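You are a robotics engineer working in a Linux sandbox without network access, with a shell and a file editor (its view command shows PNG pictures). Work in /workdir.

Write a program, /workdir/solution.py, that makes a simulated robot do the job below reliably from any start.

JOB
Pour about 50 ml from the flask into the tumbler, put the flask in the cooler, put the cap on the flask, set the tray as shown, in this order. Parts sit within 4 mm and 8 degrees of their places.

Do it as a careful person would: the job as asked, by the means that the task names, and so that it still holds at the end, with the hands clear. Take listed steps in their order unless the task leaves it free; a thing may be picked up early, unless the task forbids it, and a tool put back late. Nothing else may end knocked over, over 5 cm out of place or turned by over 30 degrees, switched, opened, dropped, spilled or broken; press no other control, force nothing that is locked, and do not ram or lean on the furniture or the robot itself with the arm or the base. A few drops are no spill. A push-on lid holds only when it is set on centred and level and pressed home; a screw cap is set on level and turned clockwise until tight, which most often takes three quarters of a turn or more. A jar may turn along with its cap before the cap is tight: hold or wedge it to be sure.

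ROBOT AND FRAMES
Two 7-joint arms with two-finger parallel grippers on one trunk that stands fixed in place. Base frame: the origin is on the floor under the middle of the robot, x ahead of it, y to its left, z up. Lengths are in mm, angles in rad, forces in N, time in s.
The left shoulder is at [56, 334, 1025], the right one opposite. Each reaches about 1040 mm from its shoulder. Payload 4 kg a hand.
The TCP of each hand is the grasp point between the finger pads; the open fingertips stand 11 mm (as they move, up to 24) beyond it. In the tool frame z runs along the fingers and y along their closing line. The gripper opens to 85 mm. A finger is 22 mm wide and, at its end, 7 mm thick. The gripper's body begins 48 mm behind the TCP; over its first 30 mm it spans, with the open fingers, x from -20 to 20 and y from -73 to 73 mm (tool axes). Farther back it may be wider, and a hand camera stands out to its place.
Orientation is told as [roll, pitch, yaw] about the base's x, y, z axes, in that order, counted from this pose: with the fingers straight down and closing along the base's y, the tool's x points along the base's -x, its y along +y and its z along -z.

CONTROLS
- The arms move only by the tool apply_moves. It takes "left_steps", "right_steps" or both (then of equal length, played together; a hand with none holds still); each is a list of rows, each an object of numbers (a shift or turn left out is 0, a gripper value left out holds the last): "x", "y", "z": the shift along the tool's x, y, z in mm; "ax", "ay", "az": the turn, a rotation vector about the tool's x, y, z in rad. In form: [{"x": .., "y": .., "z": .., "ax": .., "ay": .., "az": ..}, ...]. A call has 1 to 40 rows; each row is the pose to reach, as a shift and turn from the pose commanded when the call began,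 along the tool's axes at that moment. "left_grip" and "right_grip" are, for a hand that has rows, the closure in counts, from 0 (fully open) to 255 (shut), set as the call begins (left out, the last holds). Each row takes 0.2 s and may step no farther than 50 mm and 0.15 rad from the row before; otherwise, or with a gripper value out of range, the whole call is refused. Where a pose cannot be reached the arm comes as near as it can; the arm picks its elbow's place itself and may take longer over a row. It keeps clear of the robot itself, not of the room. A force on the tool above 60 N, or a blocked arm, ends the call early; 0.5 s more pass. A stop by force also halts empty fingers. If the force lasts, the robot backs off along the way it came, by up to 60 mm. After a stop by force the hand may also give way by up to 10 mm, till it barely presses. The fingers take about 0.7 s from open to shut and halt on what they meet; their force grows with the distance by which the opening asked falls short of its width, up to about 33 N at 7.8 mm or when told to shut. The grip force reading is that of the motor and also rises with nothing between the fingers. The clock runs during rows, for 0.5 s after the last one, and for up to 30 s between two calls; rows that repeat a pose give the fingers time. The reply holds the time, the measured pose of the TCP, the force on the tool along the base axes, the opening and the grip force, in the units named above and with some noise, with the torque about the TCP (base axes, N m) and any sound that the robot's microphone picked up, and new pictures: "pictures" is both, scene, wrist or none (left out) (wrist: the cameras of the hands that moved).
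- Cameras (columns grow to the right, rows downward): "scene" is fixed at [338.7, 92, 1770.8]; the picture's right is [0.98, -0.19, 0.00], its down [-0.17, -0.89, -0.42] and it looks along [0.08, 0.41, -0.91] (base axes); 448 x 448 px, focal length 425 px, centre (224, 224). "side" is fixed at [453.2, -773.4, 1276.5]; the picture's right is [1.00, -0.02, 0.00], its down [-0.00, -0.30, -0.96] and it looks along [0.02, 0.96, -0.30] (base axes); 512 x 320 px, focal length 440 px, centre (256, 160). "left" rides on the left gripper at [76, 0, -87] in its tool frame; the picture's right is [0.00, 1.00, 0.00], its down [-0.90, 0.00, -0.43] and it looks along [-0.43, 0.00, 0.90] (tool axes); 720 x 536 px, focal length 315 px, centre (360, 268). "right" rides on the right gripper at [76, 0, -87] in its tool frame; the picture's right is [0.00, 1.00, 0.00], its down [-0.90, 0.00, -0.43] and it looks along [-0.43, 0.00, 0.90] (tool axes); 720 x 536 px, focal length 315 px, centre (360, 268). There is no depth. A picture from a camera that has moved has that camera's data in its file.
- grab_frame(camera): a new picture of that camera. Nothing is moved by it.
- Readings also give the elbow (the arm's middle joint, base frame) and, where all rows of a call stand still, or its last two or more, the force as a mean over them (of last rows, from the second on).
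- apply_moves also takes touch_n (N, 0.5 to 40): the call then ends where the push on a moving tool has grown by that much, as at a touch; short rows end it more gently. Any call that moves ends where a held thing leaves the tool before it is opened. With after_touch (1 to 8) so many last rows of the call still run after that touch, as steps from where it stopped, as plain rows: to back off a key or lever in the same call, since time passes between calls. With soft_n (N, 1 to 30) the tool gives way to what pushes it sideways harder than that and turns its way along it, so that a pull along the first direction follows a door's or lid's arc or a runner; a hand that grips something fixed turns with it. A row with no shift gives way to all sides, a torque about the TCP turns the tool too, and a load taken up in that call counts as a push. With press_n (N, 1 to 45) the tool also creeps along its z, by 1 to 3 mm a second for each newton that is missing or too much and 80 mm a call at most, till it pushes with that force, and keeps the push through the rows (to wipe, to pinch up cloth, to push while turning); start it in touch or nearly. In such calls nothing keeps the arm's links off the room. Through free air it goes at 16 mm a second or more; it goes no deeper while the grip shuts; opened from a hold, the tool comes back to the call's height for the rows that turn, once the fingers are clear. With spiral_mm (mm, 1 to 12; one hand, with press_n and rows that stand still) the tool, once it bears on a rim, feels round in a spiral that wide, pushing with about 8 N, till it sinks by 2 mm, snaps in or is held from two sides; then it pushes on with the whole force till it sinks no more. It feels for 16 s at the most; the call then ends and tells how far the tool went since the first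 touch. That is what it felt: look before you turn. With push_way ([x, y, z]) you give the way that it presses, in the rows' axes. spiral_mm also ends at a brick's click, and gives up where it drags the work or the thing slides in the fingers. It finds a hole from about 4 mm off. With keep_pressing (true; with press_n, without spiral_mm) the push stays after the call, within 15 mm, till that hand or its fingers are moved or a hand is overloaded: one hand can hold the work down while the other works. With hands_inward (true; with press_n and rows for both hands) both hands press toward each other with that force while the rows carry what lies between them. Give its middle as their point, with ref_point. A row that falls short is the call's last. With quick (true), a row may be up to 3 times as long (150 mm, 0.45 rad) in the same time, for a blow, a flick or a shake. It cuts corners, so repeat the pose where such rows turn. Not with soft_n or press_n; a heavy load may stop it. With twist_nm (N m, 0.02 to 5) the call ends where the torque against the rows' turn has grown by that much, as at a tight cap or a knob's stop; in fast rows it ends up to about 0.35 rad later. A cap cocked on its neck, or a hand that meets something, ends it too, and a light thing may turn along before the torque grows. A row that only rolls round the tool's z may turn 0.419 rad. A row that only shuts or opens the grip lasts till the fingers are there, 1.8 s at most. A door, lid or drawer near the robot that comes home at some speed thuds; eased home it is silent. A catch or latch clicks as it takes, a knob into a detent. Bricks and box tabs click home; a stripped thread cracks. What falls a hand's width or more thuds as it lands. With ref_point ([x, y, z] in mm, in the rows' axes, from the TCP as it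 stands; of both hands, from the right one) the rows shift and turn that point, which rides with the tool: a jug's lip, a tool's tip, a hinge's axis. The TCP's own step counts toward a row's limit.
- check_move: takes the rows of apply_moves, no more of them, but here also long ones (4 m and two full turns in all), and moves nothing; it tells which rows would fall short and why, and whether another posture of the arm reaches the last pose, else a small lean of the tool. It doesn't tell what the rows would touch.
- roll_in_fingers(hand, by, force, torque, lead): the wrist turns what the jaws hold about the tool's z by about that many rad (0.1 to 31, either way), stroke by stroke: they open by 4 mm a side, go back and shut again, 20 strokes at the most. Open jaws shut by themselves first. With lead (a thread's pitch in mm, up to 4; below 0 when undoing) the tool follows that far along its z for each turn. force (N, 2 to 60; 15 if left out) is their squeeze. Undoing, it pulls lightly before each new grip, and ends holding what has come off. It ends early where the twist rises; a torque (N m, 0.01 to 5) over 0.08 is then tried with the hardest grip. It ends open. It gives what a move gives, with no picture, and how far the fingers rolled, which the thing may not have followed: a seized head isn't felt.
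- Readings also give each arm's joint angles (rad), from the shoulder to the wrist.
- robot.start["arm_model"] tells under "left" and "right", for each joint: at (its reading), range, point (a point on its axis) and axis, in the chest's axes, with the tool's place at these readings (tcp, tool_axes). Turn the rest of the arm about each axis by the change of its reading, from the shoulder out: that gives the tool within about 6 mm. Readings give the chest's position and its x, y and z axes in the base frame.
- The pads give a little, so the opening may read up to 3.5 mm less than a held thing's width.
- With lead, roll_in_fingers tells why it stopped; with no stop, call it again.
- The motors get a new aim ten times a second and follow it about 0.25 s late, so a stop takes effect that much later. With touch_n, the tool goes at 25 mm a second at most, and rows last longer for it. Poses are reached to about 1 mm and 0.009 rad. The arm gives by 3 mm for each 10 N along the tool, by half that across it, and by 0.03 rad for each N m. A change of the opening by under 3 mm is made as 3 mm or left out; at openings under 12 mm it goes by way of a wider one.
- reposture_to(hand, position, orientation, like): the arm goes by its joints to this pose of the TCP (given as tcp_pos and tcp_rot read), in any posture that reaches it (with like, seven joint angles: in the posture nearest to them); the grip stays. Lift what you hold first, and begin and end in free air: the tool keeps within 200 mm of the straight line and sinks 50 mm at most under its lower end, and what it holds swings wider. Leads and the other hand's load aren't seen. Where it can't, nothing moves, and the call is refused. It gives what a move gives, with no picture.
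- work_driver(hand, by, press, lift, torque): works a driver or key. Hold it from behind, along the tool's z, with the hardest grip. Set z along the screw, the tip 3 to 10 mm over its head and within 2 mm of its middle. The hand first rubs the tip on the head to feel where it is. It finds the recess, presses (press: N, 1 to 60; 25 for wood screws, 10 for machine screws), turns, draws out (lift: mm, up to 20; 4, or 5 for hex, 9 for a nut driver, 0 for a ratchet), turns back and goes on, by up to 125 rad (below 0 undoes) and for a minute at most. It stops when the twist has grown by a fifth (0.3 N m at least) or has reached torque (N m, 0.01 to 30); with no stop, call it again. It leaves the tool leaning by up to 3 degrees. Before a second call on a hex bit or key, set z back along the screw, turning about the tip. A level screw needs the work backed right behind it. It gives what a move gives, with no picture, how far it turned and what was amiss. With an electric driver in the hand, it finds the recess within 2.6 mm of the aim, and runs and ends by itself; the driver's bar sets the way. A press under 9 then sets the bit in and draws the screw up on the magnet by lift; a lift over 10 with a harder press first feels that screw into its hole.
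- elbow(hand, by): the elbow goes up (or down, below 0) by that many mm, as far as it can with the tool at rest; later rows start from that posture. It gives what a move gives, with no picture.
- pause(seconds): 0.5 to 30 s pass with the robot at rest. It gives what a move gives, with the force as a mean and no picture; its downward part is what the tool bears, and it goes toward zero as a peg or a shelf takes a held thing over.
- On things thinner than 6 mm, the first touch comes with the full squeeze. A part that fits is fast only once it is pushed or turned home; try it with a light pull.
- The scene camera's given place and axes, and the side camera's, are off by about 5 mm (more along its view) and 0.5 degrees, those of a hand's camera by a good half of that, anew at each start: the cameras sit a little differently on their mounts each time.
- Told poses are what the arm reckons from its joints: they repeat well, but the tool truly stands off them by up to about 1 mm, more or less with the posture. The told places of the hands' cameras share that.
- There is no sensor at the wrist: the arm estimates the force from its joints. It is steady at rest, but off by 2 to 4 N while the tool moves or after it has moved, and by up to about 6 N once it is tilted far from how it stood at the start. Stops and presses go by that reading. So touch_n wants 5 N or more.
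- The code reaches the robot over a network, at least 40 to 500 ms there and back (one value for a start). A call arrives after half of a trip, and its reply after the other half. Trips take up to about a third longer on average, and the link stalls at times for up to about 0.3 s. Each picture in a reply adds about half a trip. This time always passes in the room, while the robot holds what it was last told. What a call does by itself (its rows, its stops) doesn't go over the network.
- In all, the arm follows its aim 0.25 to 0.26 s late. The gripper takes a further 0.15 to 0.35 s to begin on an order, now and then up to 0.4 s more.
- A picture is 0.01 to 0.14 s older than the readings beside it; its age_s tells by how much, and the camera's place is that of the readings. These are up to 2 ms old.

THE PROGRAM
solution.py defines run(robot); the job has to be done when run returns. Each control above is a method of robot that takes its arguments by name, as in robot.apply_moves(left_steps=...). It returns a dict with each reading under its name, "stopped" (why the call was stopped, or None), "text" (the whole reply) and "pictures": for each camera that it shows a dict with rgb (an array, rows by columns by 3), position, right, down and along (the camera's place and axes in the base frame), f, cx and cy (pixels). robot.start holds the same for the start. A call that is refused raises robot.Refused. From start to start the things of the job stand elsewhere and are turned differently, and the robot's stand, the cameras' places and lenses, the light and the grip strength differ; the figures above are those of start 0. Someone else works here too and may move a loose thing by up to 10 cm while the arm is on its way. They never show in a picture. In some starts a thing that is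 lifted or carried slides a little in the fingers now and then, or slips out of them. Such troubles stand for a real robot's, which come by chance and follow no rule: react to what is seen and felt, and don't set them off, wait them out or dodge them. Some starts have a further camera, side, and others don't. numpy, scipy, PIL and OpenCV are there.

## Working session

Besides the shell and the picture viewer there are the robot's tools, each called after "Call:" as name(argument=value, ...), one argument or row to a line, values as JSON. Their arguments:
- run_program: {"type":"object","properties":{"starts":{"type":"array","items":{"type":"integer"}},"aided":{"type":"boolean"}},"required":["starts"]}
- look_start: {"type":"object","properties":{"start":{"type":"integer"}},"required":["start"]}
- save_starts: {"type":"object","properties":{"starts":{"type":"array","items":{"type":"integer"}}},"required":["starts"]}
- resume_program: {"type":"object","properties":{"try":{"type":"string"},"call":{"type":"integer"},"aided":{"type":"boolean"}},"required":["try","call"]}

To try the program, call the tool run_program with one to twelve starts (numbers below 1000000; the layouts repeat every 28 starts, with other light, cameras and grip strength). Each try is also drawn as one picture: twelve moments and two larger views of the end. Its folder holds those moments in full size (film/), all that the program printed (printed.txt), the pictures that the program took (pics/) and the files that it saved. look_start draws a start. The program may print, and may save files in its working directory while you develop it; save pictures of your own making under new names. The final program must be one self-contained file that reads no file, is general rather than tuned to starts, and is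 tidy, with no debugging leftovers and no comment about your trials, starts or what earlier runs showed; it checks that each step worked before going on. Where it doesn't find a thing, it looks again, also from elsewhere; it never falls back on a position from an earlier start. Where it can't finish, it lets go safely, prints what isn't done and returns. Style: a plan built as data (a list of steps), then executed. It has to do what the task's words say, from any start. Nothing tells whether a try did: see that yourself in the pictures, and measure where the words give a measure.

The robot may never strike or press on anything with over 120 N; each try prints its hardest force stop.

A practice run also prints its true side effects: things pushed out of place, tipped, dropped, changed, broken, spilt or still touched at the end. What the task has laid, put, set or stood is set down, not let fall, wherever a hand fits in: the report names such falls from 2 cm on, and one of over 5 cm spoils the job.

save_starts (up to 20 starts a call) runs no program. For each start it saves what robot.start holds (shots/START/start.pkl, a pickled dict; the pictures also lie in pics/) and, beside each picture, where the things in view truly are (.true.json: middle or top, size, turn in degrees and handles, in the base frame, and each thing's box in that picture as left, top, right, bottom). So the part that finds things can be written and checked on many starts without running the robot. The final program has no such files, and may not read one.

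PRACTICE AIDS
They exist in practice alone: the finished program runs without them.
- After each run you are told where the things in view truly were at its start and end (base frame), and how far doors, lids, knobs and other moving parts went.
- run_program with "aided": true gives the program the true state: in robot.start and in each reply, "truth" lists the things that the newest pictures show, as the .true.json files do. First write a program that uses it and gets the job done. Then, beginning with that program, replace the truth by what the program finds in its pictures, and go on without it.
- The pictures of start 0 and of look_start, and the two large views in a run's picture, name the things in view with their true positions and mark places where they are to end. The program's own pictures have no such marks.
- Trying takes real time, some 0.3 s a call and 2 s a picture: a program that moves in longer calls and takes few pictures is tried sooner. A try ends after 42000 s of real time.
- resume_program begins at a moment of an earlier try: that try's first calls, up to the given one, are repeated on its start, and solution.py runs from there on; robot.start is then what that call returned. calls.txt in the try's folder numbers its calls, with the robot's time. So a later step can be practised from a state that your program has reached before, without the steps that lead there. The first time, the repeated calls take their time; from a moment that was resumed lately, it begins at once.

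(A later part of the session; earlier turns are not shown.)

```bash
cd /workdir && cat src/c_fit.py src/d_find.py
```

```text
# ---------------------------------------------------------------- fitting shapes to pictures

CLOUD = np.vstack([np.zeros(6), np.random.default_rng(0).uniform(-1, 1, (1500, 6))])


def tool_pose(reading, hand):
    rot = Rotation.from_euler("xyz", reading[hand + "_tcp_rot"]).as_matrix() @ np.diag([-1.0, 1.0, -1.0])
    return frame(reading[hand + "_tcp_pos"], rot)


class Camera:
    """What is learnt about a camera: the error of its mount, and the table's colour in its pictures."""

    def __init__(self):
        self.mount, self.grey = np.eye(4), None


class View:
    """A picture with its camera's place, and the hand that stands in it."""

    def __init__(self, picture, camera, hand=None):
        self.rgb = np.asarray(picture["rgb"])
        self.smooth = cv2.GaussianBlur(np.sqrt(self.rgb.astype(np.float32) / 255), (0, 0), 0.7)
        axes = np.array([picture[k] for k in ("right", "down", "along")], float).T
        self.told = frame(picture["position"], Rotation.from_matrix(axes).as_matrix())
        self.camera, self.hand = camera, hand
        self.f, self.centre = picture["f"], np.array([picture["cx"], picture["cy"]]) - 0.5

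    def tones(self):
        """Lightness, red less green and green less blue, all as logarithms."""
        r, g, b = np.moveaxis(2 * np.log(self.smooth + 0.02), -1, 0)
        return np.dstack([(r + g + b) / 3, r - g, g - b])

    @property
    def pose(self):
        return self.told @ self.camera.mount

    @property
    def eye(self):
        return self.pose[:3, 3]

    def project(self, points):
        p = unapply(self.pose, points)
        return self.centre + self.f * p[..., :2] / np.maximum(p[..., 2:], 1e-3)

    def shows(self, pixels, border=3):
        return ((pixels > border) & (pixels < np.array(self.rgb.shape[1::-1]) - 1 - border)).all(-1)

    def uncovered(self, bodies):
        """1 for the pixels that neither the hand nor these bodies cover."""
        mask = np.ones(self.rgb.shape[:2], np.uint8)
        for body in list(bodies) + ([self.hand] if self.hand else []):
            for part in body.parts:
                points = apply(body.pose, part.skin(20.0))
                pixels = self.project(points[unapply(self.pose, points)[:, 2] > 15])
                if len(pixels) > 2 and not part.clear:
                    cv2.fillConvexPoly(mask, cv2.convexHull(pixels.astype(np.int32)), 0)
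        return np.pad(cv2.erode(mask, np.ones((5, 5)))[1:-1, 1:-1], 1).astype(np.float32)

    def sample(self, image, pixels):
        pixels = pixels.astype(np.float32)
        return cv2.remap(image, pixels[..., 0], pixels[..., 1], cv2.INTER_LINEAR, borderMode=cv2.BORDER_REPLICATE)


class Trace:
    """A body's lines in one view, with the strength of the picture's edges across them."""

    STEP = 0.5

    def __init__(self, view, body, others, reach):
        rows = body.lines(view.eye, list(others) + ([view.hand] if view.hand else []))
        rows = rows[view.shows(view.project(rows[:, :3]))]
        self.view, self.points = view, rows[:, :3]
        self.pixels = view.project(self.points)
        along = unit(view.project(self.points + rows[:, 3:6] * 0.1) - self.pixels)
        self.normal = along[:, ::-1] * (1, -1)
        self.bright = np.sign(((view.project(self.points + rows[:, 6:] * 0.1) - self.pixels) * self.normal).sum(1))
        camera = view.pose
        p = unapply(camera, self.points)
        slope = np.c_[self.normal, -(self.normal * p[:, :2]).sum(1) / p[:, 2]] * view.f / p[:, 2:]
        self.push = slope @ camera[:3, :3].T
        self.scale = view.f / p[:, 2]
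        count = int(np.ceil(reach / self.STEP)) + 2
        self.offsets = np.arange(-count, count + 1) * self.STEP
        self.strength = np.zeros((len(rows), len(self.offsets)))
        if len(rows):
            line = self.pixels[:, None] + self.offsets[:, None] * self.normal[:, None]
            profile = sum(view.sample(view.smooth, line + along[:, None] * k) for k in (-1, 0, 1)) / 3
            change = np.gradient(profile, self.STEP, axis=1)
            light = change.mean(-1)
            strength = np.sqrt(light ** 2 + 4 * change.var(-1))
            self.strength = np.where(self.bright[:, None] * light < 0, 0, strength)

    def __len__(self):
        return len(self.points)

    def jacobian(self, pivot):
        """Pixels across each line for a shift of the body and for a turn about the pivot."""
        return np.c_[self.push, np.cross(self.points - pivot, self.push)]

    def match(self, spread):
        """Offset and weight of the likeliest edge across each point."""
        s = self.strength
        peak = (s[:, 1:-1] >= s[:, :-2]) & (s[:, 1:-1] > s[:, 2:])
        merit = peak * np.minimum(s[:, 1:-1], 0.04) * np.exp(-0.5 * (self.offsets[1:-1] / spread) ** 2)
        best = merit.argmax(1) + 1
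        a, b, c = (s[np.arange(len(s)), best + k] for k in (-1, 0, 1))
        offset = self.offsets[best] + self.STEP * np.clip(0.5 * (a - c) / (a - 2 * b + c - 1e-9), -1, 1)
        return offset, (merit.max(1) > 0) * np.clip((b - 0.004) / 0.012, 0, 1)


def solve_step(jacobian, offset, weight, sigma, so_far, spread):
    """A robust least-squares step, with each value drawn back to 0 as by its sigma."""
    prior = 1 / np.maximum(sigma, 1e-7) ** 2
    step = np.zeros(len(sigma))
    for _ in range(4):
        w = weight / (1 + ((offset - jacobian @ step) / (0.5 * spread)) ** 2) ** 2
        normal = (jacobian.T * w) @ jacobian + np.diag(prior)
        step = np.linalg.solve(normal, jacobian.T @ (w * offset) - prior * so_far)
    return step, normal


def support(traces):
    """The share of the traced points that have an edge close by."""
    found = 0.0
    for trace in traces:
        offset, weight = trace.match(1.5)
        found += (weight * np.exp(-0.5 * (offset / 0.9) ** 2)).sum()
    return found / (sum(map(len, traces)) + 8)


def fit(body, views, sigma, others=(), axes=np.eye(3), pivot=None, reach=4.0):
    """Move a body onto the edges in the views; gives it and its support.

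    sigma tells how far it may shift along and turn about the axes (through the pivot).
    """
    pivot = body.pos if pivot is None else pivot
    sigma, total = np.array(sigma, float), np.zeros(6)
    free = sigma > 0
    basis = np.kron(np.eye(2), axes)[:, free]
    start = body.pose
    scales = [view.f / np.linalg.norm(view.eye - body.pos) for view in views]
    for spread in (None, 2.0, 1.5, 1.0, 1.0, 0.8):
        traces = [Trace(view, body, others, 1.5 * reach * scale if spread is None else 4)
                  for view, scale in zip(views, scales)]
        traces = [trace for trace in traces if len(trace) > 3]
        if not traces:
            return body, 0.0
        jacobians = [trace.jacobian(pivot + axes @ total[:3]) @ basis for trace in traces]
        if spread is None:
            total[free] = best_guess(traces, jacobians, sigma[free], reach)
        else:
            offset, weight = np.hstack([trace.match(spread) for trace in traces])
            total[free] += solve_step(np.vstack(jacobians), offset, weight, sigma[free], total[free], spread)[0]
        body = body.at(shifted(turned(start, axes @ total[3:], pivot), axes @ total[:3]))
    return body, support([Trace(trace.view, body, others, 3) for trace in traces])


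def best_guess(traces, jacobians, sigma, reach):
    """The step, out of a cloud of steps, that puts the lines on the strongest edges."""
    lever = np.sqrt((np.vstack(jacobians) ** 2).mean(0)) / np.mean([trace.scale.mean() for trace in traces])
    span = np.minimum(2 * sigma, reach / np.maximum(1.5 * lever, 1e-6))
    steps = CLOUD[:, :len(sigma)] * span
    merit = -0.01 * ((steps / sigma) ** 2).sum(1) * sum(map(len, traces))
    for trace, jacobian in zip(traces, jacobians):
        s = np.clip(trace.strength / 0.03, 0, 1)
        s = cv2.GaussianBlur(s.astype(np.float32), (0, 1), 1.5)
        every = max(1, len(trace) // 150)
        index = np.clip(np.rint((steps @ jacobian[::every].T - trace.offsets[0]) / trace.STEP), 0, s.shape[1] - 1)
        merit += every * s[np.arange(0, len(s), every), index.astype(int)].sum(1)
    return steps[merit.argmax()]


def track_flask(flask, view, axes, pinch):
    """The held flask, moved between the pads if its faint rims then lie clearly better on the picture's edges."""
    rims = [apply(flask.pose, rim.ring(rim.z1)) for rim in FLASK_RIMS]
    points = np.vstack(rims)
    tx, ty = np.vstack([unit(np.roll(pixels, 1, 0) - np.roll(pixels, -1, 0)) for pixels in map(view.project, rims)]).T
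    grey = cv2.GaussianBlur(view.smooth.mean(-1), (0, 0), 1.0)
    slopes = [cv2.Sobel(grey, cv2.CV_32F, dx, 1 - dx, scale=1 / 8) for dx in (1, 0)]
    shifts = np.mgrid[-6:6.1:0.4, -0.6:0.7:0.4, -14:4.3:0.7].reshape(3, -1).T
    choices = []
    for tilt in np.arange(-14, 15) * 0.01:
        turn = turned(np.eye(4), axes[:, 1] * tilt, pinch)
        pixels = view.project(apply(turn, points) + (shifts @ axes.T)[:, None])
        dx, dy = (view.sample(slope, pixels) for slope in slopes)
        merit = np.clip((np.abs(dx * ty - dy * tx) - np.abs(dx * tx + dy * ty)) / 0.006, 0, 1).mean(1)
        merit -= 0.006 * np.abs(shifts[:, 0]) + 0.002 * np.abs(shifts[:, 2]) + 0.25 * abs(tilt)
        choices.append((merit.max(), shifted(turn @ flask.pose, axes @ shifts[merit.argmax()])))
        if tilt == 0:
            choices.append((merit[np.abs(shifts).max(1) < 2.2].max() + 0.06, flask.pose))
    return flask.at(max(choices, key=lambda choice: choice[0])[1])


def calibrate(tray, views):
    """Fit the tray and the mounts of the cameras together; gives the tray and its support."""
    cameras = list(dict.fromkeys(view.camera for view in views))
    sigma = np.r_[4, 4, 0.01, 0.001, 0.001, 0.03, [3, 3, 3, 0.006, 0.006, 0.006] * len(cameras),
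                  [0.3, 0.3, 0.3, 0.0005, 0.0005, 0.0005] * len(views)]
    total = np.zeros(len(sigma))
    for spread in (7, 6, 5, 4, 3, 2, 1.5, 1, 1):
        jacobians, matches = [], []
        for i, view in enumerate(views):
            trace = Trace(view, tray, (), 2 * spread)
            jacobian = np.zeros((len(trace), len(sigma) // 6, 6))
            own = 1 + cameras.index(view.camera)
            jacobian[:, 0] = trace.jacobian(tray.pos)
            jacobian[:, own] = -trace.jacobian(view.eye) @ np.kron(np.eye(2), view.pose[:3, :3])
            jacobian[:, 1 + len(cameras) + i] = jacobian[:, own]
            jacobians.append(jacobian.reshape(-1, len(sigma)))
            matches.append(trace.match(spread))
        step = solve_step(np.vstack(jacobians), *np.hstack(matches), sigma, total, spread)[0]
        total += step
        steps = step.reshape(-1, 2, 3)
        tray = tray.at(shifted(turned(tray.pose, steps[0, 1], tray.pos), steps[0, 0]))
        for pose, change in zip([camera.mount for camera in cameras] + [view.told for view in views], steps[1:]):
            pose[:] = pose @ frame(*change)
    return tray, support([Trace(view, tray, (), 3) for view in views])


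# ---------------------------------------------------------------- finding things by their colours

CELL = 2.0
# The range of each tone, counted from the table's.
COLOURS = {"grey": ((-0.55, 0.28), (-0.05, 0.05), (-0.07, 0.06)),
           "white": ((0.3, 2.0), (-0.04, 0.1), (-0.12, 0.08)),
           "bamboo": ((-0.5, 0.8), (0.13, 0.33), (0.16, 0.48)),
           "brown": ((-1.1, 0.1), (0.17, 0.58), (-0.06, 0.22)),
           "red": ((-1.5, -0.15), (0.22, 3.0), (-0.06, 0.45)),
           "wine": ((-4.0, -0.45), (0.03, 3.0), (-0.07, 0.25)),
           "blue": ((-4.0, 0.3), (-4.0, 0.05), (-3.0, -0.22)),
           "mint": ((-0.2, 0.9), (-0.22, -0.06), (-0.1, 0.08)),
           "yellow": ((-1.3, 0.8), (0.12, 0.5), (0.5, 5.0))}
SOFTNESS = np.array([0.15, 0.04, 0.05], np.float32)


def patch(inner, outer, half=(0, 0), at=(0, 0)):
    """Level points that lie between two distances from a point or from a rectangle's rim."""
    step = 1.0 if max(half) < 50 else CELL
    x, y = np.meshgrid(*(np.arange(-h - max(outer, 0), h + max(outer, 0) + 0.1, step) for h in half))
    distance = Prism(0, 1, half=half).outside(np.dstack([x, y, 0 * x]))
    return np.dstack([x, y])[(distance >= inner) & (distance <= outer)] + at


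# What tells each kind: (colour, weight, height, where).
SIGNS = {
    "tray": [("bamboo", 1, 12, patch(-90, -3, (145, 90))), ("bamboo", -1, 12, patch(6, 26, (145, 90)))],
    "table": [("grey", 1, 0, patch(-30, -4, (460, 225))), ("grey", -1, 0, patch(2, 12, (460, 225)))],
    "leaflet": [("white", 0.5, 8, patch(-9, 0, (208, 4), (0, 6))), ("white", -0.5, 0, patch(-9, 0, (208, 4), (0, -8))),
                ("white", 0.5, 60, np.vstack([patch(-9, 0, (4, 20), (x, 30)) for x in (-204, 204)])),
                ("white", -0.5, 60, np.vstack([patch(-9, 0, (4, 20), (x, 30)) for x in (-218, 218)]))],
    "block": [("bamboo", 1, 32, patch(-40, -2, (38, 85))), ("bamboo", -0.7, 32, patch(12, 22, (38, 85))),
              ("brown", 0.5, 170, patch(-9, 0, (6, 38), (-18, 0)))],
    "saucer": [("brown", 1, 14, patch(0, 27)), ("brown", -1, 14, patch(33, 38))],
    "lid": [("brown", 1, 11, patch(0, 27)), ("brown", -1, 11, patch(33, 38))],
    "cup": [("blue", 1, 60, patch(23, 26)), ("blue", -0.7, 68, patch(30, 35))],
    "tumbler": [("red", 1.6, 61, patch(26, 27)), ("red", -1, 61, patch(32, 36))],
    "pot": [("mint", 1.2, 35, patch(26, 28)), ("mint", -0.7, 36, patch(32, 36))],
    "picks": [("white", 1.4, 38, patch(11.5, 13)), ("white", -0.7, 39, patch(17, 21)), ("white", -0.7, 50, patch(0, 6))],
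    "cap": [("white", 1, 16, patch(0, 17)), ("white", -1, 16, patch(22, 27))],
    "juice": [("wine", 1, 0, patch(0, 22)), ("wine", -0.7, 0, patch(32, 38)), ("grey", -0.4, 0, patch(0, 22)),
              ("grey", 0.4, 0, patch(38, 46))],
    "handle": [("brown", 1.2, 170, patch(-9, 0, (6, 38))), ("brown", -1, 170, patch(10, 16, (6, 38)))],
    "stirrer": [("yellow", 1.2, 100, patch(0, 4.5)), ("yellow", -1, 100, patch(9, 13))],
}


def learn_grey(views, spots=None):
    """Take the table's colour from these spots on it, or else from the brighter pixels."""
    for camera in {view.camera for view in views}:
        tones = []
        for view in (view for view in views if view.camera is camera):
            free = view.uncovered(())
            if spots is None:
                low, high = np.percentile(view.tones[..., 0], (60, 85))
                tones.append(view.tones[(view.tones[..., 0] > low) & (view.tones[..., 0] < high) & (free > 0)])
            else:
                pixels = view.project(spots)[None]
                tones.append(view.sample(view.tones, pixels)[view.sample(free, pixels) > 0.9])
        camera.grey = np.median(np.vstack(tones), axis=0)


def likeness(view, colour):
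    low, high = np.array(COLOURS[colour], np.float32).T + view.camera.grey
    return np.clip(0.5 + np.minimum(view.tones - low, high - view.tones) / SOFTNESS, 0, 1).prod(-1)


def search(kind, views, middle, half, yaws=(0.0,), covers=(), count=1):
    """The best (merit, body) by colour, within `half` of the pose `middle` and turned from it by one of the yaws."""
    rim = int(max(np.linalg.norm(sign[3], axis=1).max() for sign in SIGNS[kind]) / CELL) + 2
    x, y = np.meshgrid(*(np.arange(-int(h / CELL) - rim, int(h / CELL) + rim + 1) * CELL for h in half))
    free = [view.uncovered(covers) for view in views]
    alike = {colour: [likeness(view, colour) * mask for view, mask in zip(views, free)]
             for colour in {sign[0] for sign in SIGNS[kind]}}
    layers = {}
    for colour, height in {(sign[0], sign[2]) for sign in SIGNS[kind]}:
        pixels = [view.project(apply(middle, np.dstack([x, y, 0 * x + height]))) for view in views]
        layers[colour, height] = [sum(view.sample(image, where) for view, image, where in zip(views, images, pixels))
                                  for images in (alike[colour], free)]
    merit = np.zeros((len(yaws), *x.shape), np.float32)
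    for i, yaw in enumerate(yaws):
        for colour, weight, height, points in SIGNS[kind]:
            cells = np.rint(points @ upright(0, 0, 0, yaw)[:2, :2].T / CELL).astype(int) + rim
            kernel = np.zeros((2 * rim + 1,) * 2, np.float32)
            np.add.at(kernel, (cells[:, 1], cells[:, 0]), 1 / len(cells))
            hits, seen = (cv2.filter2D(layer, -1, kernel) for layer in layers[colour, height])
            merit[i] += weight * hits / (seen + 0.2)
    inner = np.s_[rim:-rim, rim:-rim]
    best, turn, x, y = merit.max(0)[inner], merit.argmax(0)[inner], x[inner], y[inner]
    taken = np.zeros(best.shape, np.uint8)
    for body in covers:
        cells = (unapply(middle, apply(body.pose, body.skin(20.0)))[:, :2] - (x[0, 0], y[0, 0])) / CELL
        cv2.fillConvexPoly(taken, cv2.convexHull(cells.astype(np.int32)), 1)
    best[cv2.dilate(taken, np.ones((9, 9))) > 0] = -9
    out = []
    for _ in range(count):
        at = np.unravel_index(best.argmax(), best.shape)
        out.append((float(best[at]), make(kind, middle @ upright(x[at], y[at], 0, yaws[turn[at]]))))
        best[np.hypot(x - x[at], y - y[at]) < rim * CELL * 0.7] = -9
    return out


def best_views(body, views, others, count=4):
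    """The views that show most of a body."""
    def shown(view):
        points = body.lines(view.eye, [*others, view.hand] if view.hand else others)[:, :3]
        return view.shows(view.project(points)).sum() / np.linalg.norm(view.eye - body.pos)
    return sorted(views, key=shown, reverse=True)[:count]


def candidates(kind, views, middle, half, others):
    """(merit by colour, support by edges, body) for the likeliest places of a thing that stands on `middle`'s plane."""
    turns = np.arange({"block": 48, "handle": 24}.get(kind, 1)) * np.pi / 24
    if kind == "juice":
        found = [(merit, body.at(body.pose @ upright(0, 0, 0, yaw))) for level in (40, 52, 64, 76)
                 for merit, body in search(kind, views, raised(middle, level), half, turns, others, 2)
                 for yaw in (0, 0.52, 1.05)]
    else:
        found = search(kind, views, middle, half, turns, others, 5)
    sigma = (5, 5, 6 if kind == "juice" else 0, 0, 0, {"juice": 0.15, "block": 0.05, "handle": 0.05}.get(kind, 0))
    out = []
    for merit, body in found:
        if merit > 0.25:
            chosen = best_views(body, views, others)
            body, backing = fit(body, chosen, sigma, others, reach=7.0)
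            rival = {"saucer": "lid", "lid": "saucer"}.get(kind)
            if not rival or fit(make(rival, body.pose), chosen, sigma, others)[1] < backing:
                out.append((merit, backing, body))
    return sorted(out, key=lambda choice: -choice[0] - 2 * choice[1])
```

```bash
cd /workdir && cat src/e_motion.py src/f_scene.py
```

```text
# ---------------------------------------------------------------- moving the arms

UPPER_ARM, FOREARM = 421.0, 314.0
NEAREST, FARTHEST, STEEPEST = 285.0, 712.0, 0.22
CAMERA = np.array([76.0, 0.0, -87.0])
GAZE, GAZE_ASIDE = np.array([-0.24, 0.0, 0.97]), np.array([-0.15, 0.45, 0.88])
LEVELS = (0, 60, 100, 130, 160, 200, 240, 290, 340, 400)
SLANTS = [UP] + [np.array([np.cos(a) * run, np.sin(a) * run, 1]) for run in (0.2, 0.6) for a in np.arange(8) * np.pi / 4]
WIDE = 10


class Trouble(Exception):
    """A step cannot go on as it was planned."""


def hand_pose(pos, heading, lean, roll=0.0):
    """Camera side toward `heading`, fingers leaning that way by `lean` and sideways by `roll`."""
    return frame(pos, Rotation.from_euler("ZYX", [heading, -lean, np.pi + roll]).as_matrix())


def heading_of(pose):
    return np.arctan2(pose[0, 1], -pose[1, 1])


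def reach_band(height):
    """Least and greatest level distance of the wrist from the shoulder; the upper arm never stands upright."""
    over_elbow = height - UPPER_ARM * np.cos(STEEPEST)
    past_elbow, near, far = np.sqrt(np.maximum(
        np.square([FOREARM, NEAREST, FARTHEST]) - np.square([over_elbow, height, height]), 0))
    return max(UPPER_ARM * np.sin(STEEPEST) + past_elbow, near), far


def blend(a, b, t, turn=None):
    """The pose part way from a to b, turning about the vertical by `turn` in all."""
    turn = wrap(heading_of(b) - heading_of(a)) if turn is None else turn
    rest = rotvec_of(a.T @ frame(rot=-UP * turn) @ b)
    rot = frame(rot=UP * turn * t) @ frame(rot=a[:3, :3]) @ frame(rot=rest * t)
    return frame(a[:3, 3] + (b[:3, 3] - a[:3, 3]) * t, rot[:3, :3])


def stride(a, b, step, swing):
    """How many rows it takes from a to b."""
    return max(gap(a, b) / step, np.linalg.norm(rotvec_of(a.T @ b)) / swing)


def paced(poses, step, swing, ease=0):
    """Evenly timed poses along a chain of poses, easing in and out over `ease` rows."""
    lengths = np.r_[0, np.cumsum([stride(a, b, step, swing) + 1e-6 for a, b in zip(poses, poses[1:])])]
    for count in itertools.count(max(1, int(np.ceil(lengths[-1])))):
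        speed = np.minimum(1, np.minimum(np.arange(1, count + 1), np.arange(count, 0, -1)) / (ease + 1))
        if speed.sum() >= lengths[-1]:
            break
    out = []
    for s in np.cumsum(speed) / speed.sum() * lengths[-1]:
        i = min(np.searchsorted(lengths, s) - 1, len(poses) - 2)
        out.append(blend(poses[i], poses[i + 1], (s - lengths[i]) / (lengths[i + 1] - lengths[i])))
    return out


def clearance(poses, points, bodies, cap=15.0, table=True):
    """The least distance, up to cap, of points carried through the poses from the bodies and the table."""
    cloud = np.vstack([apply(pose, points) for pose in poses])
    least = min(cap, cloud[:, 2].min() - TABLE) if table else cap
    for body in bodies:
        least = min(least, body.distance(cloud, cap).min())
    return least


def crowding(poses, points, bodies):
    """A cost for each part of the bodies that the points come near; infinite if they all but touch."""
    cloud = np.vstack([apply(pose, points) for pose in poses])
    cost = 0.0
    for body in bodies:
        local = unapply(body.pose, cloud)
        for part in body.parts:
            near = local[((local - part.middle) ** 2).sum(1) < (part.reach + 12) ** 2]
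            least = part.distance(near).min(initial=12)
            if least < 1:
                return np.inf
            cost += 1.5 * (1 - least / 12) ** 2
    return cost


class Arm:
    """One arm: what it can reach, and its moves, grip and camera."""

    def __init__(self, robot, state, name):
        self.robot, self.state, self.name = robot, state, name
        self.model = model = {key: np.array(value, float) for key, value in robot.start["arm_model"][name].items()}
        self.shoulder = model["point"][1] + robot.start["chest position"]
        self.length = np.linalg.norm(model["tcp"] - model["point"][5])
        self.home_joints = np.r_[0.5 * np.sign(self.shoulder[1] * model["axis"][0, 2]), 0.33, 0, 1.2, 0, 1.61, 0]
        self.home = self.pose_at(self.home_joints)
        self.aim = self.pose
        self.camera = Camera()
        self.held = self.taken = self.source = None
        self.shunned = []
        self.heard = ""

    @property
    def pose(self):
        return tool_pose(self.state, self.name)

    @property
    def opening(self):
        return self.state[self.name + "_grip_width"]

    @property
    def joints(self):
        return np.array(self.state[self.name + "_joint angles"])

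    @property
    def flipped(self):
        return self.joints[5] < 0 or abs(self.joints[4]) > 2.4

    @property
    def wound(self):
        """Whether the joints have left the posture that the reckoning of reach counts on."""
        return self.flipped or self.joints[1] < 0 or abs(self.joints[2]) > 1.6

    def pose_at(self, joints):
        pose = frame(self.model["tcp"], self.model["tool_axes"].T)
        for point, axis, change in reversed(list(zip(self.model["point"], self.model["axis"], joints - self.model["at"]))):
            pose = turned(pose, axis * change, point)
        return shifted(pose, self.shoulder - self.model["point"][1])

    def wrist(self, pose):
        return pose[:3, 3] - self.length * pose[:3, 2] - self.shoulder

    def bearing(self, pose):
        wrist = self.wrist(pose)
        return np.arctan2(wrist[1], wrist[0])

    def elbow(self, pose):
        """The elbow's highest place for a pose, from the shoulder."""
        wrist = self.wrist(pose)
        d = np.linalg.norm(wrist)
        cosine = np.clip((UPPER_ARM ** 2 + d ** 2 - FOREARM ** 2) / (2 * UPPER_ARM * d), -1, 1)
        return UPPER_ARM * (wrist / d * cosine + unit(UP - wrist * wrist[2] / d ** 2) * np.sqrt(1 - cosine ** 2))

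    def twist(self, pose):
        """The heading counted from the arm's own direction: about what the wrist joints have to turn."""
        return wrap(heading_of(pose) - self.bearing(pose))

    def strain(self, pose):
        """0 for a pose well within reach, 1 near a limit, infinite beyond it."""
        wrist = self.wrist(pose)
        flat = np.linalg.norm(wrist[:2])
        low, high = reach_band(wrist[2])
        if not low <= flat <= high or any(stride(pose, other, 15, 0.3) < 1 for other in self.shunned):
            return np.inf
        bend = np.arccos(np.clip(unit(wrist - self.elbow(pose)) @ pose[:3, 2], -1, 1))
        twist, bearing = abs(self.twist(pose)), abs(self.bearing(pose))
        if bend > 2.0 or twist > 2.85 or bearing > 2.3:
            return np.inf
        return max(0, 1 - (high - flat) / 60, 0.6 - (flat - low) / 80, (bend - 1.55) / 0.4, 0.7 - 1.5 * bend,
                   (twist - 1.3) / 1.1, (bearing - 1.6) / 0.6)

    def within_reach(self, pose):
        """The pose, moved level toward or away from the shoulder as far as the reach asks."""
        wrist = self.wrist(pose)
        flat = np.linalg.norm(wrist[:2])
        low, high = reach_band(wrist[2])
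        return shifted(pose, [*(wrist[:2] / flat * (np.clip(flat, low + 1, high - 1) - flat)), 0])

    def bulk(self, opening=None, held=None):
        points = hand_skin(round(self.opening if opening is None else opening))
        return points if held is None else np.vstack([points, apply(held.pose, held.skin())])

    def shaft(self, pose, height, points, bodies, berth):
        """A clear chain of poses from this one up to that height, upright if it can be and else slanted; or None."""
        rise = max(0.0, height - pose[2, 3])
        need = min(berth, clearance([pose], points, bodies) - 1)
        for slant in SLANTS if rise > 0.5 and berth < WIDE else SLANTS[:1]:
            bend = shifted(pose, slant * min(rise, 80))
            chain = [pose] + [self.within_reach(way) for way in paced([pose, bend, raised(bend, rise - min(rise, 80))], 12, 1)]
            if all(clearance(chain[::every], points, bodies) >= need for every in (5, 1)):
                return chain
        return None

    def routes(self, goal, points, bodies, via):
        """Yield the lowest clear ways to the goal, straight or bent toward `via`; those with a wide berth come first.

        A way is a list of legs (up, across, down), each a chain of poses.
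        """
        start = self.aim
        natural = self.bearing(goal) - self.bearing(start) + self.twist(goal) - self.twist(start)
        turns = [natural] + [natural - np.sign(natural) * 2 * np.pi] * int(self.wound)
        need = (20 if self.held else 12) if stride(start, goal, 10, 0.1) > 1 else clearance([start, goal], points, bodies) - 1
        for turn, berth, detour in itertools.product(turns, (WIDE, 3), (0.0, 1.0)):
            for level in LEVELS:
                up, down = (self.shaft(pose, max(TABLE + level, goal[2, 3]), points, bodies, berth) for pose in (start, goal))
                if up is None or down is None:
                    continue
                count = int(max(abs(turn) / 0.25, stride(up[-1], down[-1], 30, 0.25), 6 * detour)) + 1
                across = [blend(up[-1], down[-1], t, turn) for t in np.linspace(0, 1, count + 1)]
                pull = detour * np.array([*(via - across[count // 2][:3, 3])[:2], 0])
                across = [shifted(pose, pull * np.sin(np.pi * i / count)) for i, pose in enumerate(across)]
                across = across[:1] + [self.within_reach(pose) for pose in paced(across, 12, 0.08)]
                if all(clearance(across[::every], points, bodies, need + 1) >= need for every in (5, 1)):
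                    yield [leg[1:] for leg in (up, across, down[::-1]) if stride(leg[0], leg[len(leg) // 2], 1, 0.01) > 0.5]
                    break

    def call(self, control, **arguments):
        try:
            reply = getattr(self.robot, control)(**arguments)
        except self.robot.Refused as refusal:
            raise Trouble(f"{control} was refused: {refusal}") from refusal
        self.state.update({key: value for key, value in reply.items() if key in self.state})
        self.heard += str(reply.get("heard") or "")
        return reply

    def rows(self, poses):
        back = inverse(self.aim)
        return [dict(zip(("x", "y", "z", "ax", "ay", "az"), map(float, (*step[:3, 3], *rotvec_of(step)))))
                for step in (back @ pose for pose in poses)]

    def can_follow(self, poses):
        """Ask the robot whether the arm gets through the poses."""
        reply = self.call("check_move", **{self.name + "_steps": self.rows(poses[::-(len(poses) // 40 + 1)][::-1])})
        return "short" not in reply["text"]

    def play(self, poses, opening=None, **options):
        """One call through the given poses. Rows count from the commanded pose, so that is kept track of."""
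        if opening is not None:
            options[self.name + "_grip"] = int(np.clip(round((85.7 - opening) / 0.337), 0, 255))
        reply = self.call("apply_moves", **{self.name + "_steps": self.rows(poses)}, **options)
        plain = not reply["stopped"] and "press_n" not in options and stride(poses[-1], self.pose, 4, 0.02) < 1
        self.aim = blend(poses[-1], self.pose, min(0.8, 0.2 + gap(self.aim, poses[-1]) / 300) if plain else 1.0)
        return reply

    def follow(self, legs, step=45.0, swing=0.13, ease=1, **options):
        """Go through chains of poses, all but halting at the end of each; gives the last reply."""
        poses = [self.aim]
        for leg in legs:
            poses += paced([poses[-1], *leg], step, swing, ease) + leg[-1:]
        poses = poses[1:] or poses
        while True:
            count = sum(1 for _ in itertools.takewhile(
                lambda pose: np.linalg.norm(rotvec_of(self.aim.T @ pose)) < 2.9, poses[:40]))
            reply = self.play(poses[:count], **options)
            if reply["stopped"] or count == len(poses) or stride(self.aim, poses[count], 50, 0.15) > 1:
                return reply
            poses = poses[count:]

    def move(self, goal, step=20.0, **options):
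        """Go straight to the goal; tells whether nothing stopped the hand."""
        return not self.follow([[goal]], step, 0.06, **options)["stopped"]

    def rise(self, height, step=20.0):
        self.move(raised(self.aim, height), step)

    def grip(self, opening):
        self.play([self.aim], opening)

    def way_home(self, step):
        """Postures that lead home, that far apart; a flipped wrist is made straight and spun back on the way."""
        stops = [self.joints, self.home_joints]
        if self.flipped:
            straight = np.r_[self.home_joints[0], 0.1, 0, 2.0, self.joints[4], 0, self.joints[6]]
            stops[1:1] = straight, straight * (1, 1, 1, 1, 0, 0, 0)
        counts = [int(np.abs((b - a) * (1, 1.5, 1, 1, 0.5, 1, 0.3)).max() / step) + 1 for a, b in zip(stops, stops[1:])]
        return np.vstack([np.linspace(a, b, count + 1)[1:] for a, b, count in zip(stops, stops[1:], counts)])

    def go_home(self):
        for joints in self.way_home(0.9):
            pose = self.pose_at(joints)
            rot = Rotation.from_matrix(pose[:3, :3] @ np.diag([-1.0, 1.0, -1.0])).as_euler("xyz")
            self.call("reposture_to", hand=self.name, position=pose[:3, 3].tolist(), orientation=rot.tolist(),
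                      like=joints.tolist())
            self.aim = self.pose

    def lift_elbow(self):
        sunk = self.shoulder[2] + self.elbow(self.pose)[2] - self.state[self.name + "_elbow"][2]
        if sunk > 30:
            self.call("elbow", hand=self.name, by=float(sunk))
            self.aim = blend(self.aim, self.pose, 0.5)

    def view(self):
        picture = self.call("grab_frame", camera=self.name)["pictures"][self.name]
        return View(picture, self.camera, Body("hand", hand_parts(round(self.opening, 1)), self.pose))

    def vantages(self, spot, distance, heading=None, slant=0.2):
        """(cost, pose) for pictures of a spot from about that far, with the camera about that way round.

        A held thing stays upright, and the camera looks past it.
        """
        own = np.arctan2(*(spot - self.shoulder)[1::-1])
        stances = [(hand_pose((0, 0, 0), 0.0, lean), GAZE) for lean in (0.0, 0.25, 0.5, 0.75, 1.0)]
        if self.held:
            stances = [(inverse(self.held.pose), GAZE_ASIDE * (1, side, 1)) for side in (1, -1)]
        out = []
        for turn, (stance, gaze) in itertools.product(np.arange(-6, 7) * 0.3, stances):
            pose = upright(0, 0, 0, own + turn - heading_of(stance)) @ stance
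            pose = shifted(pose, spot - apply(pose, CAMERA + gaze * distance))
            near = self.within_reach(pose)
            off = 0.1 * abs(turn) if heading is None else abs(wrap(own + turn - heading))
            awry = (0.4 + slant) * abs(np.pi - tilt_of(pose) - slant)
            out.append((gap(pose, near) / distance * 5 + self.strain(near) + 0.7 * off + awry, near))
        return out


# ---------------------------------------------------------------- keeping track of the things

# What stands on the table, the easiest to tell first.
LOOSE = ("block", "cup", "pot", "cap", "lid", "saucer", "saucer", "tumbler", "flask", "picks")
# What stands in the block, and where.
IN_BLOCK = (("handle", (-18, 0, 5)), ("stirrer", (22, -24, 5)), ("stirrer", (22, 24, 5)))


class Scene:
    """Where everything is, and the looking that keeps this true."""

    def __init__(self, robot):
        self.robot = robot
        state = dict(robot.start)
        self.arms = [Arm(robot, state, name) for name in ("left", "right")]
        self.workers = self.arms
        self.tray = self.table = self.leaflet = self.room = None
        self.loose, self.seated = [], {}
        self.level = self.juice = 0.0

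    def things(self, *without):
        bodies = [self.tray, self.leaflet, *self.loose, *self.seated.values()]
        return [body for body in bodies if body and body not in without]

    def nearest(self, kind):
        """The loose thing of that kind that is nearest to the tray."""
        if not any(body.kind == kind for body in self.loose):
            self.find(kind, [])
        return min((body for body in self.loose if body.kind == kind), key=lambda body: gap(body.pose, self.tray.pose))

    def arm_for(self, spot):
        return min(self.workers, key=lambda arm: np.linalg.norm(arm.shoulder - spot))

    def obstacles(self, *without):
        return self.things(*without) + [self.room]

    def go(self, arm, goal, opening=None, then=()):
        """Take the hand, and what it holds, to the goal on a clear way, such that it can go on through `then`."""
        for other in self.arms:
            if other is not arm and gap(other.pose, other.home) > 20:
                self.rest(other)
        if arm.wound and not arm.held:
            self.rest(arm)
        self.travel(arm, goal, opening, then)

    def travel(self, arm, goal, opening=None, then=()):
        arm.lift_elbow()
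        points = arm.bulk(max(arm.opening, opening or 0), arm.held)
        routes = arm.routes(goal, points, self.obstacles(), apply(self.tray.pose, (0, -150, 0)))
        legs = next((legs for legs in routes if arm.can_follow([*sum(legs, []), goal, *then])), None)
        if legs is None:
            arm.shunned += [goal, *then]
            raise Trouble("there is no clear way for the hand")
        pace = (30.0, 0.1, 2) if arm.held else (45.0, 0.13, 1)
        reply = arm.follow(legs, *pace, opening=opening)
        if reply["stopped"] or stride(arm.pose, goal, 8, 0.04) > 1:
            raise Trouble(f"the hand did not arrive ({reply['stopped'] or 'out of reach'})")

    def rest(self, arm):
        """Raise an empty hand till its way home is clear, and take it there."""
        for _ in range(6):
            poses = [arm.pose_at(joints) for joints in arm.way_home(0.05)]
            if arm.pose[2, 3] > TABLE + 200 and clearance(poses, arm.bulk(), self.obstacles(), 40) >= 40:
                return arm.go_home()
            higher = raised(arm.aim, max(60, TABLE + 210 - arm.aim[2, 3]))
            self.travel(arm, arm.within_reach(shifted(higher, -30 * self.tray.pose[:3, 1])))
        raise Trouble("there is no clear way home for the hand")

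    def holder(self):
        return next((arm for arm in self.arms if arm.held), None)

    def look(self, spot, distance, heading=None, arms=None, slant=0.2):
        """A picture of the spot from about that far."""
        arms = [self.holder()] if self.holder() else arms or self.workers
        choices = [(cost + gap(arm.pose, pose) / 1500, arm, pose)
                   for arm in arms for cost, pose in arm.vantages(spot, distance, heading, slant)]
        for _, arm, pose in sorted(choices, key=lambda choice: choice[0]):
            if clearance([pose], arm.bulk(85, arm.held), self.obstacles()) >= 14:
                self.go(arm, pose, None if arm.held else 85.0)
                return arm.view()
        raise Trouble("there is no free place to look from")

    def spot_tray(self):
        """The tray, roughly: in the scene camera's pictures from before and after the arms go home, else from the hands."""
        camera = Camera()
        views = [View(self.robot.start["pictures"]["scene"], camera)]
        for arm in sorted(self.arms, key=lambda arm: gap(arm.pose, arm.home)):
            arm.go_home()
        views.append(View(self.robot.grab_frame(camera="scene")["pictures"]["scene"], camera))
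        for arm, inward in [(None, 0), *itertools.product(self.arms, (0.0, 0.7, 1.3))]:
            if arm:
                swing = -UP * inward * np.sign(arm.shoulder[1])
                lookout = arm.within_reach(turned(turned(arm.home, arm.home[:3, 1] * -0.5, arm.home[:3, 3] + UP * 310),
                                                  swing, arm.shoulder))
                arm.move(lookout, 40)
                views = [arm.view()]
                arm.move(arm.home, 40)
            learn_grey(views)
            merit, tray = max((search("tray", [view], upright(520, 0, TABLE), (330, 700), np.arange(36) * np.pi / 36)[0]
                               for view in views), key=lambda found: found[0])
            if merit > 0.42:
                facing_away = tray.pose[:2, 1] @ tray.pos[:2] > 0
                return tray if facing_away else tray.at(tray.pose @ upright(0, 0, 0, np.pi))
        raise Trouble("the tray is not to be seen")

    def survey(self):
        """Find the tray, calibrate the hands' cameras on it, and find the rest."""
        self.tray = self.spot_tray()
        self.room = make("unexplored", self.tray.pose)
        reach = {arm: np.linalg.norm((arm.shoulder - self.tray.pos)[:2]) for arm in self.arms}
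        self.workers = [arm for arm in self.arms if reach[arm] <= max(800, min(reach.values()))]
        views = []
        for arm in self.workers:
            own = np.arctan2(*(self.tray.pos - arm.shoulder)[1::-1])
            views += [self.look(self.tray.pos, 320, own + turn, [arm]) for turn in (1.3, 0, -1.3)]
            for side in (1, -1):
                if arm is self.arm_for(apply(self.tray.pose, (side * 300, 0, 0))):
                    views += [self.look(apply(self.tray.pose, (side * 310, y, 0)), 360,
                                        yaw_of(self.tray.pose) + np.pi / 2 + side * turn, [arm])
                              for y, turn in ((-50, 0.6), (130, -0.6))]
        learn_grey(views, apply(self.tray.pose, [(side * x, y, 0) for side in (1, -1)
                                                 for x in range(180, 401, 20) for y in range(-120, 101, 20)]))
        rough = search("tray", views, self.tray.pose, (40, 40), np.linspace(-0.09, 0.09, 13))[0][1]
        self.tray, backing = calibrate(rough, views)
        if backing < 0.6:
            raise Trouble("the tray does not look as it should")
        turns = np.linspace(-0.28, 0.28, 29)
        self.table = search("table", views, self.tray.pose @ upright(0, 50, 0), (90, 90), turns)[0][1]
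        leaflet = search("leaflet", views, self.tray.pose @ upright(0, 140, 0), (130, 70), turns)[0][1]
        self.leaflet = fit(leaflet, views, (4, 4, 0, 0, 0, 0.03), [self.tray], reach=8.0)[0]
        for kind in LOOSE:
            self.find(kind, views)
        self.room = make("neighbours", self.table.pose)

    def recognise(self, kind, views, middle, half):
        """Enter the thing among the loose ones if the views show it."""
        found = candidates("juice" if kind == "flask" else kind, views, middle, half, self.things())
        if not found or found[0][1] < 0.33 or found[0][0] + 2 * found[0][1] < 1.35:
            return None
        body = found[0][2]
        if kind == "flask":
            self.level = body.pos[2] - TABLE
            body = filled_flask(raised(body.pose, -self.level), self.level)
        self.loose.append(body)
        if kind == "block":
            for name, place in IN_BLOCK:
                part = make(name, body.pose @ upright(*place))
                part, backing = fit(part, best_views(part, views, [body]), (1, 1, 0, 0, 0, 0), [body])
                if backing > 0.3:
                    self.loose.append(part)
        return body

    def find(self, kind, views, near=None):
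        """Search the views, then new ones from round the place given, then new ones of the whole table."""
        views = list(views)
        whole = self.table.pose, (445, 210)
        stations = [(apply(self.table.pose, (x, y, 0)), turn, whole) for turn in (0.7, -0.7)
                    for x, y in ((330, -110), (330, 110), (0, -150), (-330, -110), (-330, 110))]
        if near is not None:
            stations = [(near, turn, (upright(*near[:2], TABLE), (130, 130))) for turn in (0, 0.9, -0.9)] + stations
        body = self.recognise(kind, views, *whole) if views else None
        for spot, turn, region in stations:
            if body:
                return body
            views = views[-5:] + [self.look(spot, 330, yaw_of(self.table.pose) + np.pi / 2 + turn)]
            body = self.recognise(kind, views, *region)
        if not body:
            raise Trouble(f"the {kind} is not to be seen")
        return body

    def move_tray(self, pose):
        change = pose @ inverse(self.tray.pose)
        for body in (self.tray, *self.seated.values()):
            body.pose = change @ body.pose

    def refit_tray(self, view, *others):
        """Correct the tray's place, and that of all that sits on it, by a close picture; else look for it anew."""
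        for reach in (2.5, 9.0):
            tray, backing = fit(self.tray, [view], (0.6 * reach, 0.6 * reach, 0.5, 0, 0, 0.0005 * reach ** 2),
                                self.things(self.tray) + list(others), reach=reach)
            if backing > 0.5:
                return self.move_tray(tray.pose)
        views = [self.look(self.tray.pos, 400, yaw_of(self.tray.pose) + np.pi / 2 + turn) for turn in (0.8, 0, -0.8)]
        rough = search("tray", views, self.tray.pose, (120, 120), np.linspace(-0.6, 0.6, 41))[0][1]
        tray, backing = fit(rough, views, (6, 6, 0, 0, 0, 0.04), reach=12.0)
        if backing > 0.4:
            self.move_tray(tray.pose)
        raise Trouble("the tray was not seen where it had been")

    def confirm(self, body, views, reach=4.0, least=0.38):
        """Correct a standing thing's place by close pictures; tells whether it is there."""
        turn = {"flask": 0.05, "handle": 0.02, "block": 0.02}.get(body.kind, 0)
        tilt = {"stirrer": 0.02, "handle": 0.01}.get(body.kind, 0)
        found, backing = fit(body, views, (2.5, 2.5, 0.4, tilt, tilt, turn), self.things(body),
                             pivot=body.pos, reach=reach)
        if backing > least:
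            body.pose = found.pose
        return backing > least

    def find_again(self, body):
        """Look for a loose thing that is no longer where it was; what stood in the block is sought with the block."""
        block = self.nearest("block")
        gone = [other for other in self.loose if gap(other.pose, block.pose) < 40]
        gone, sought = (gone, block) if body in gone else ([body], body)
        self.loose = [other for other in self.loose if other not in gone]
        self.find(sought.kind, [], sought.pos)
```

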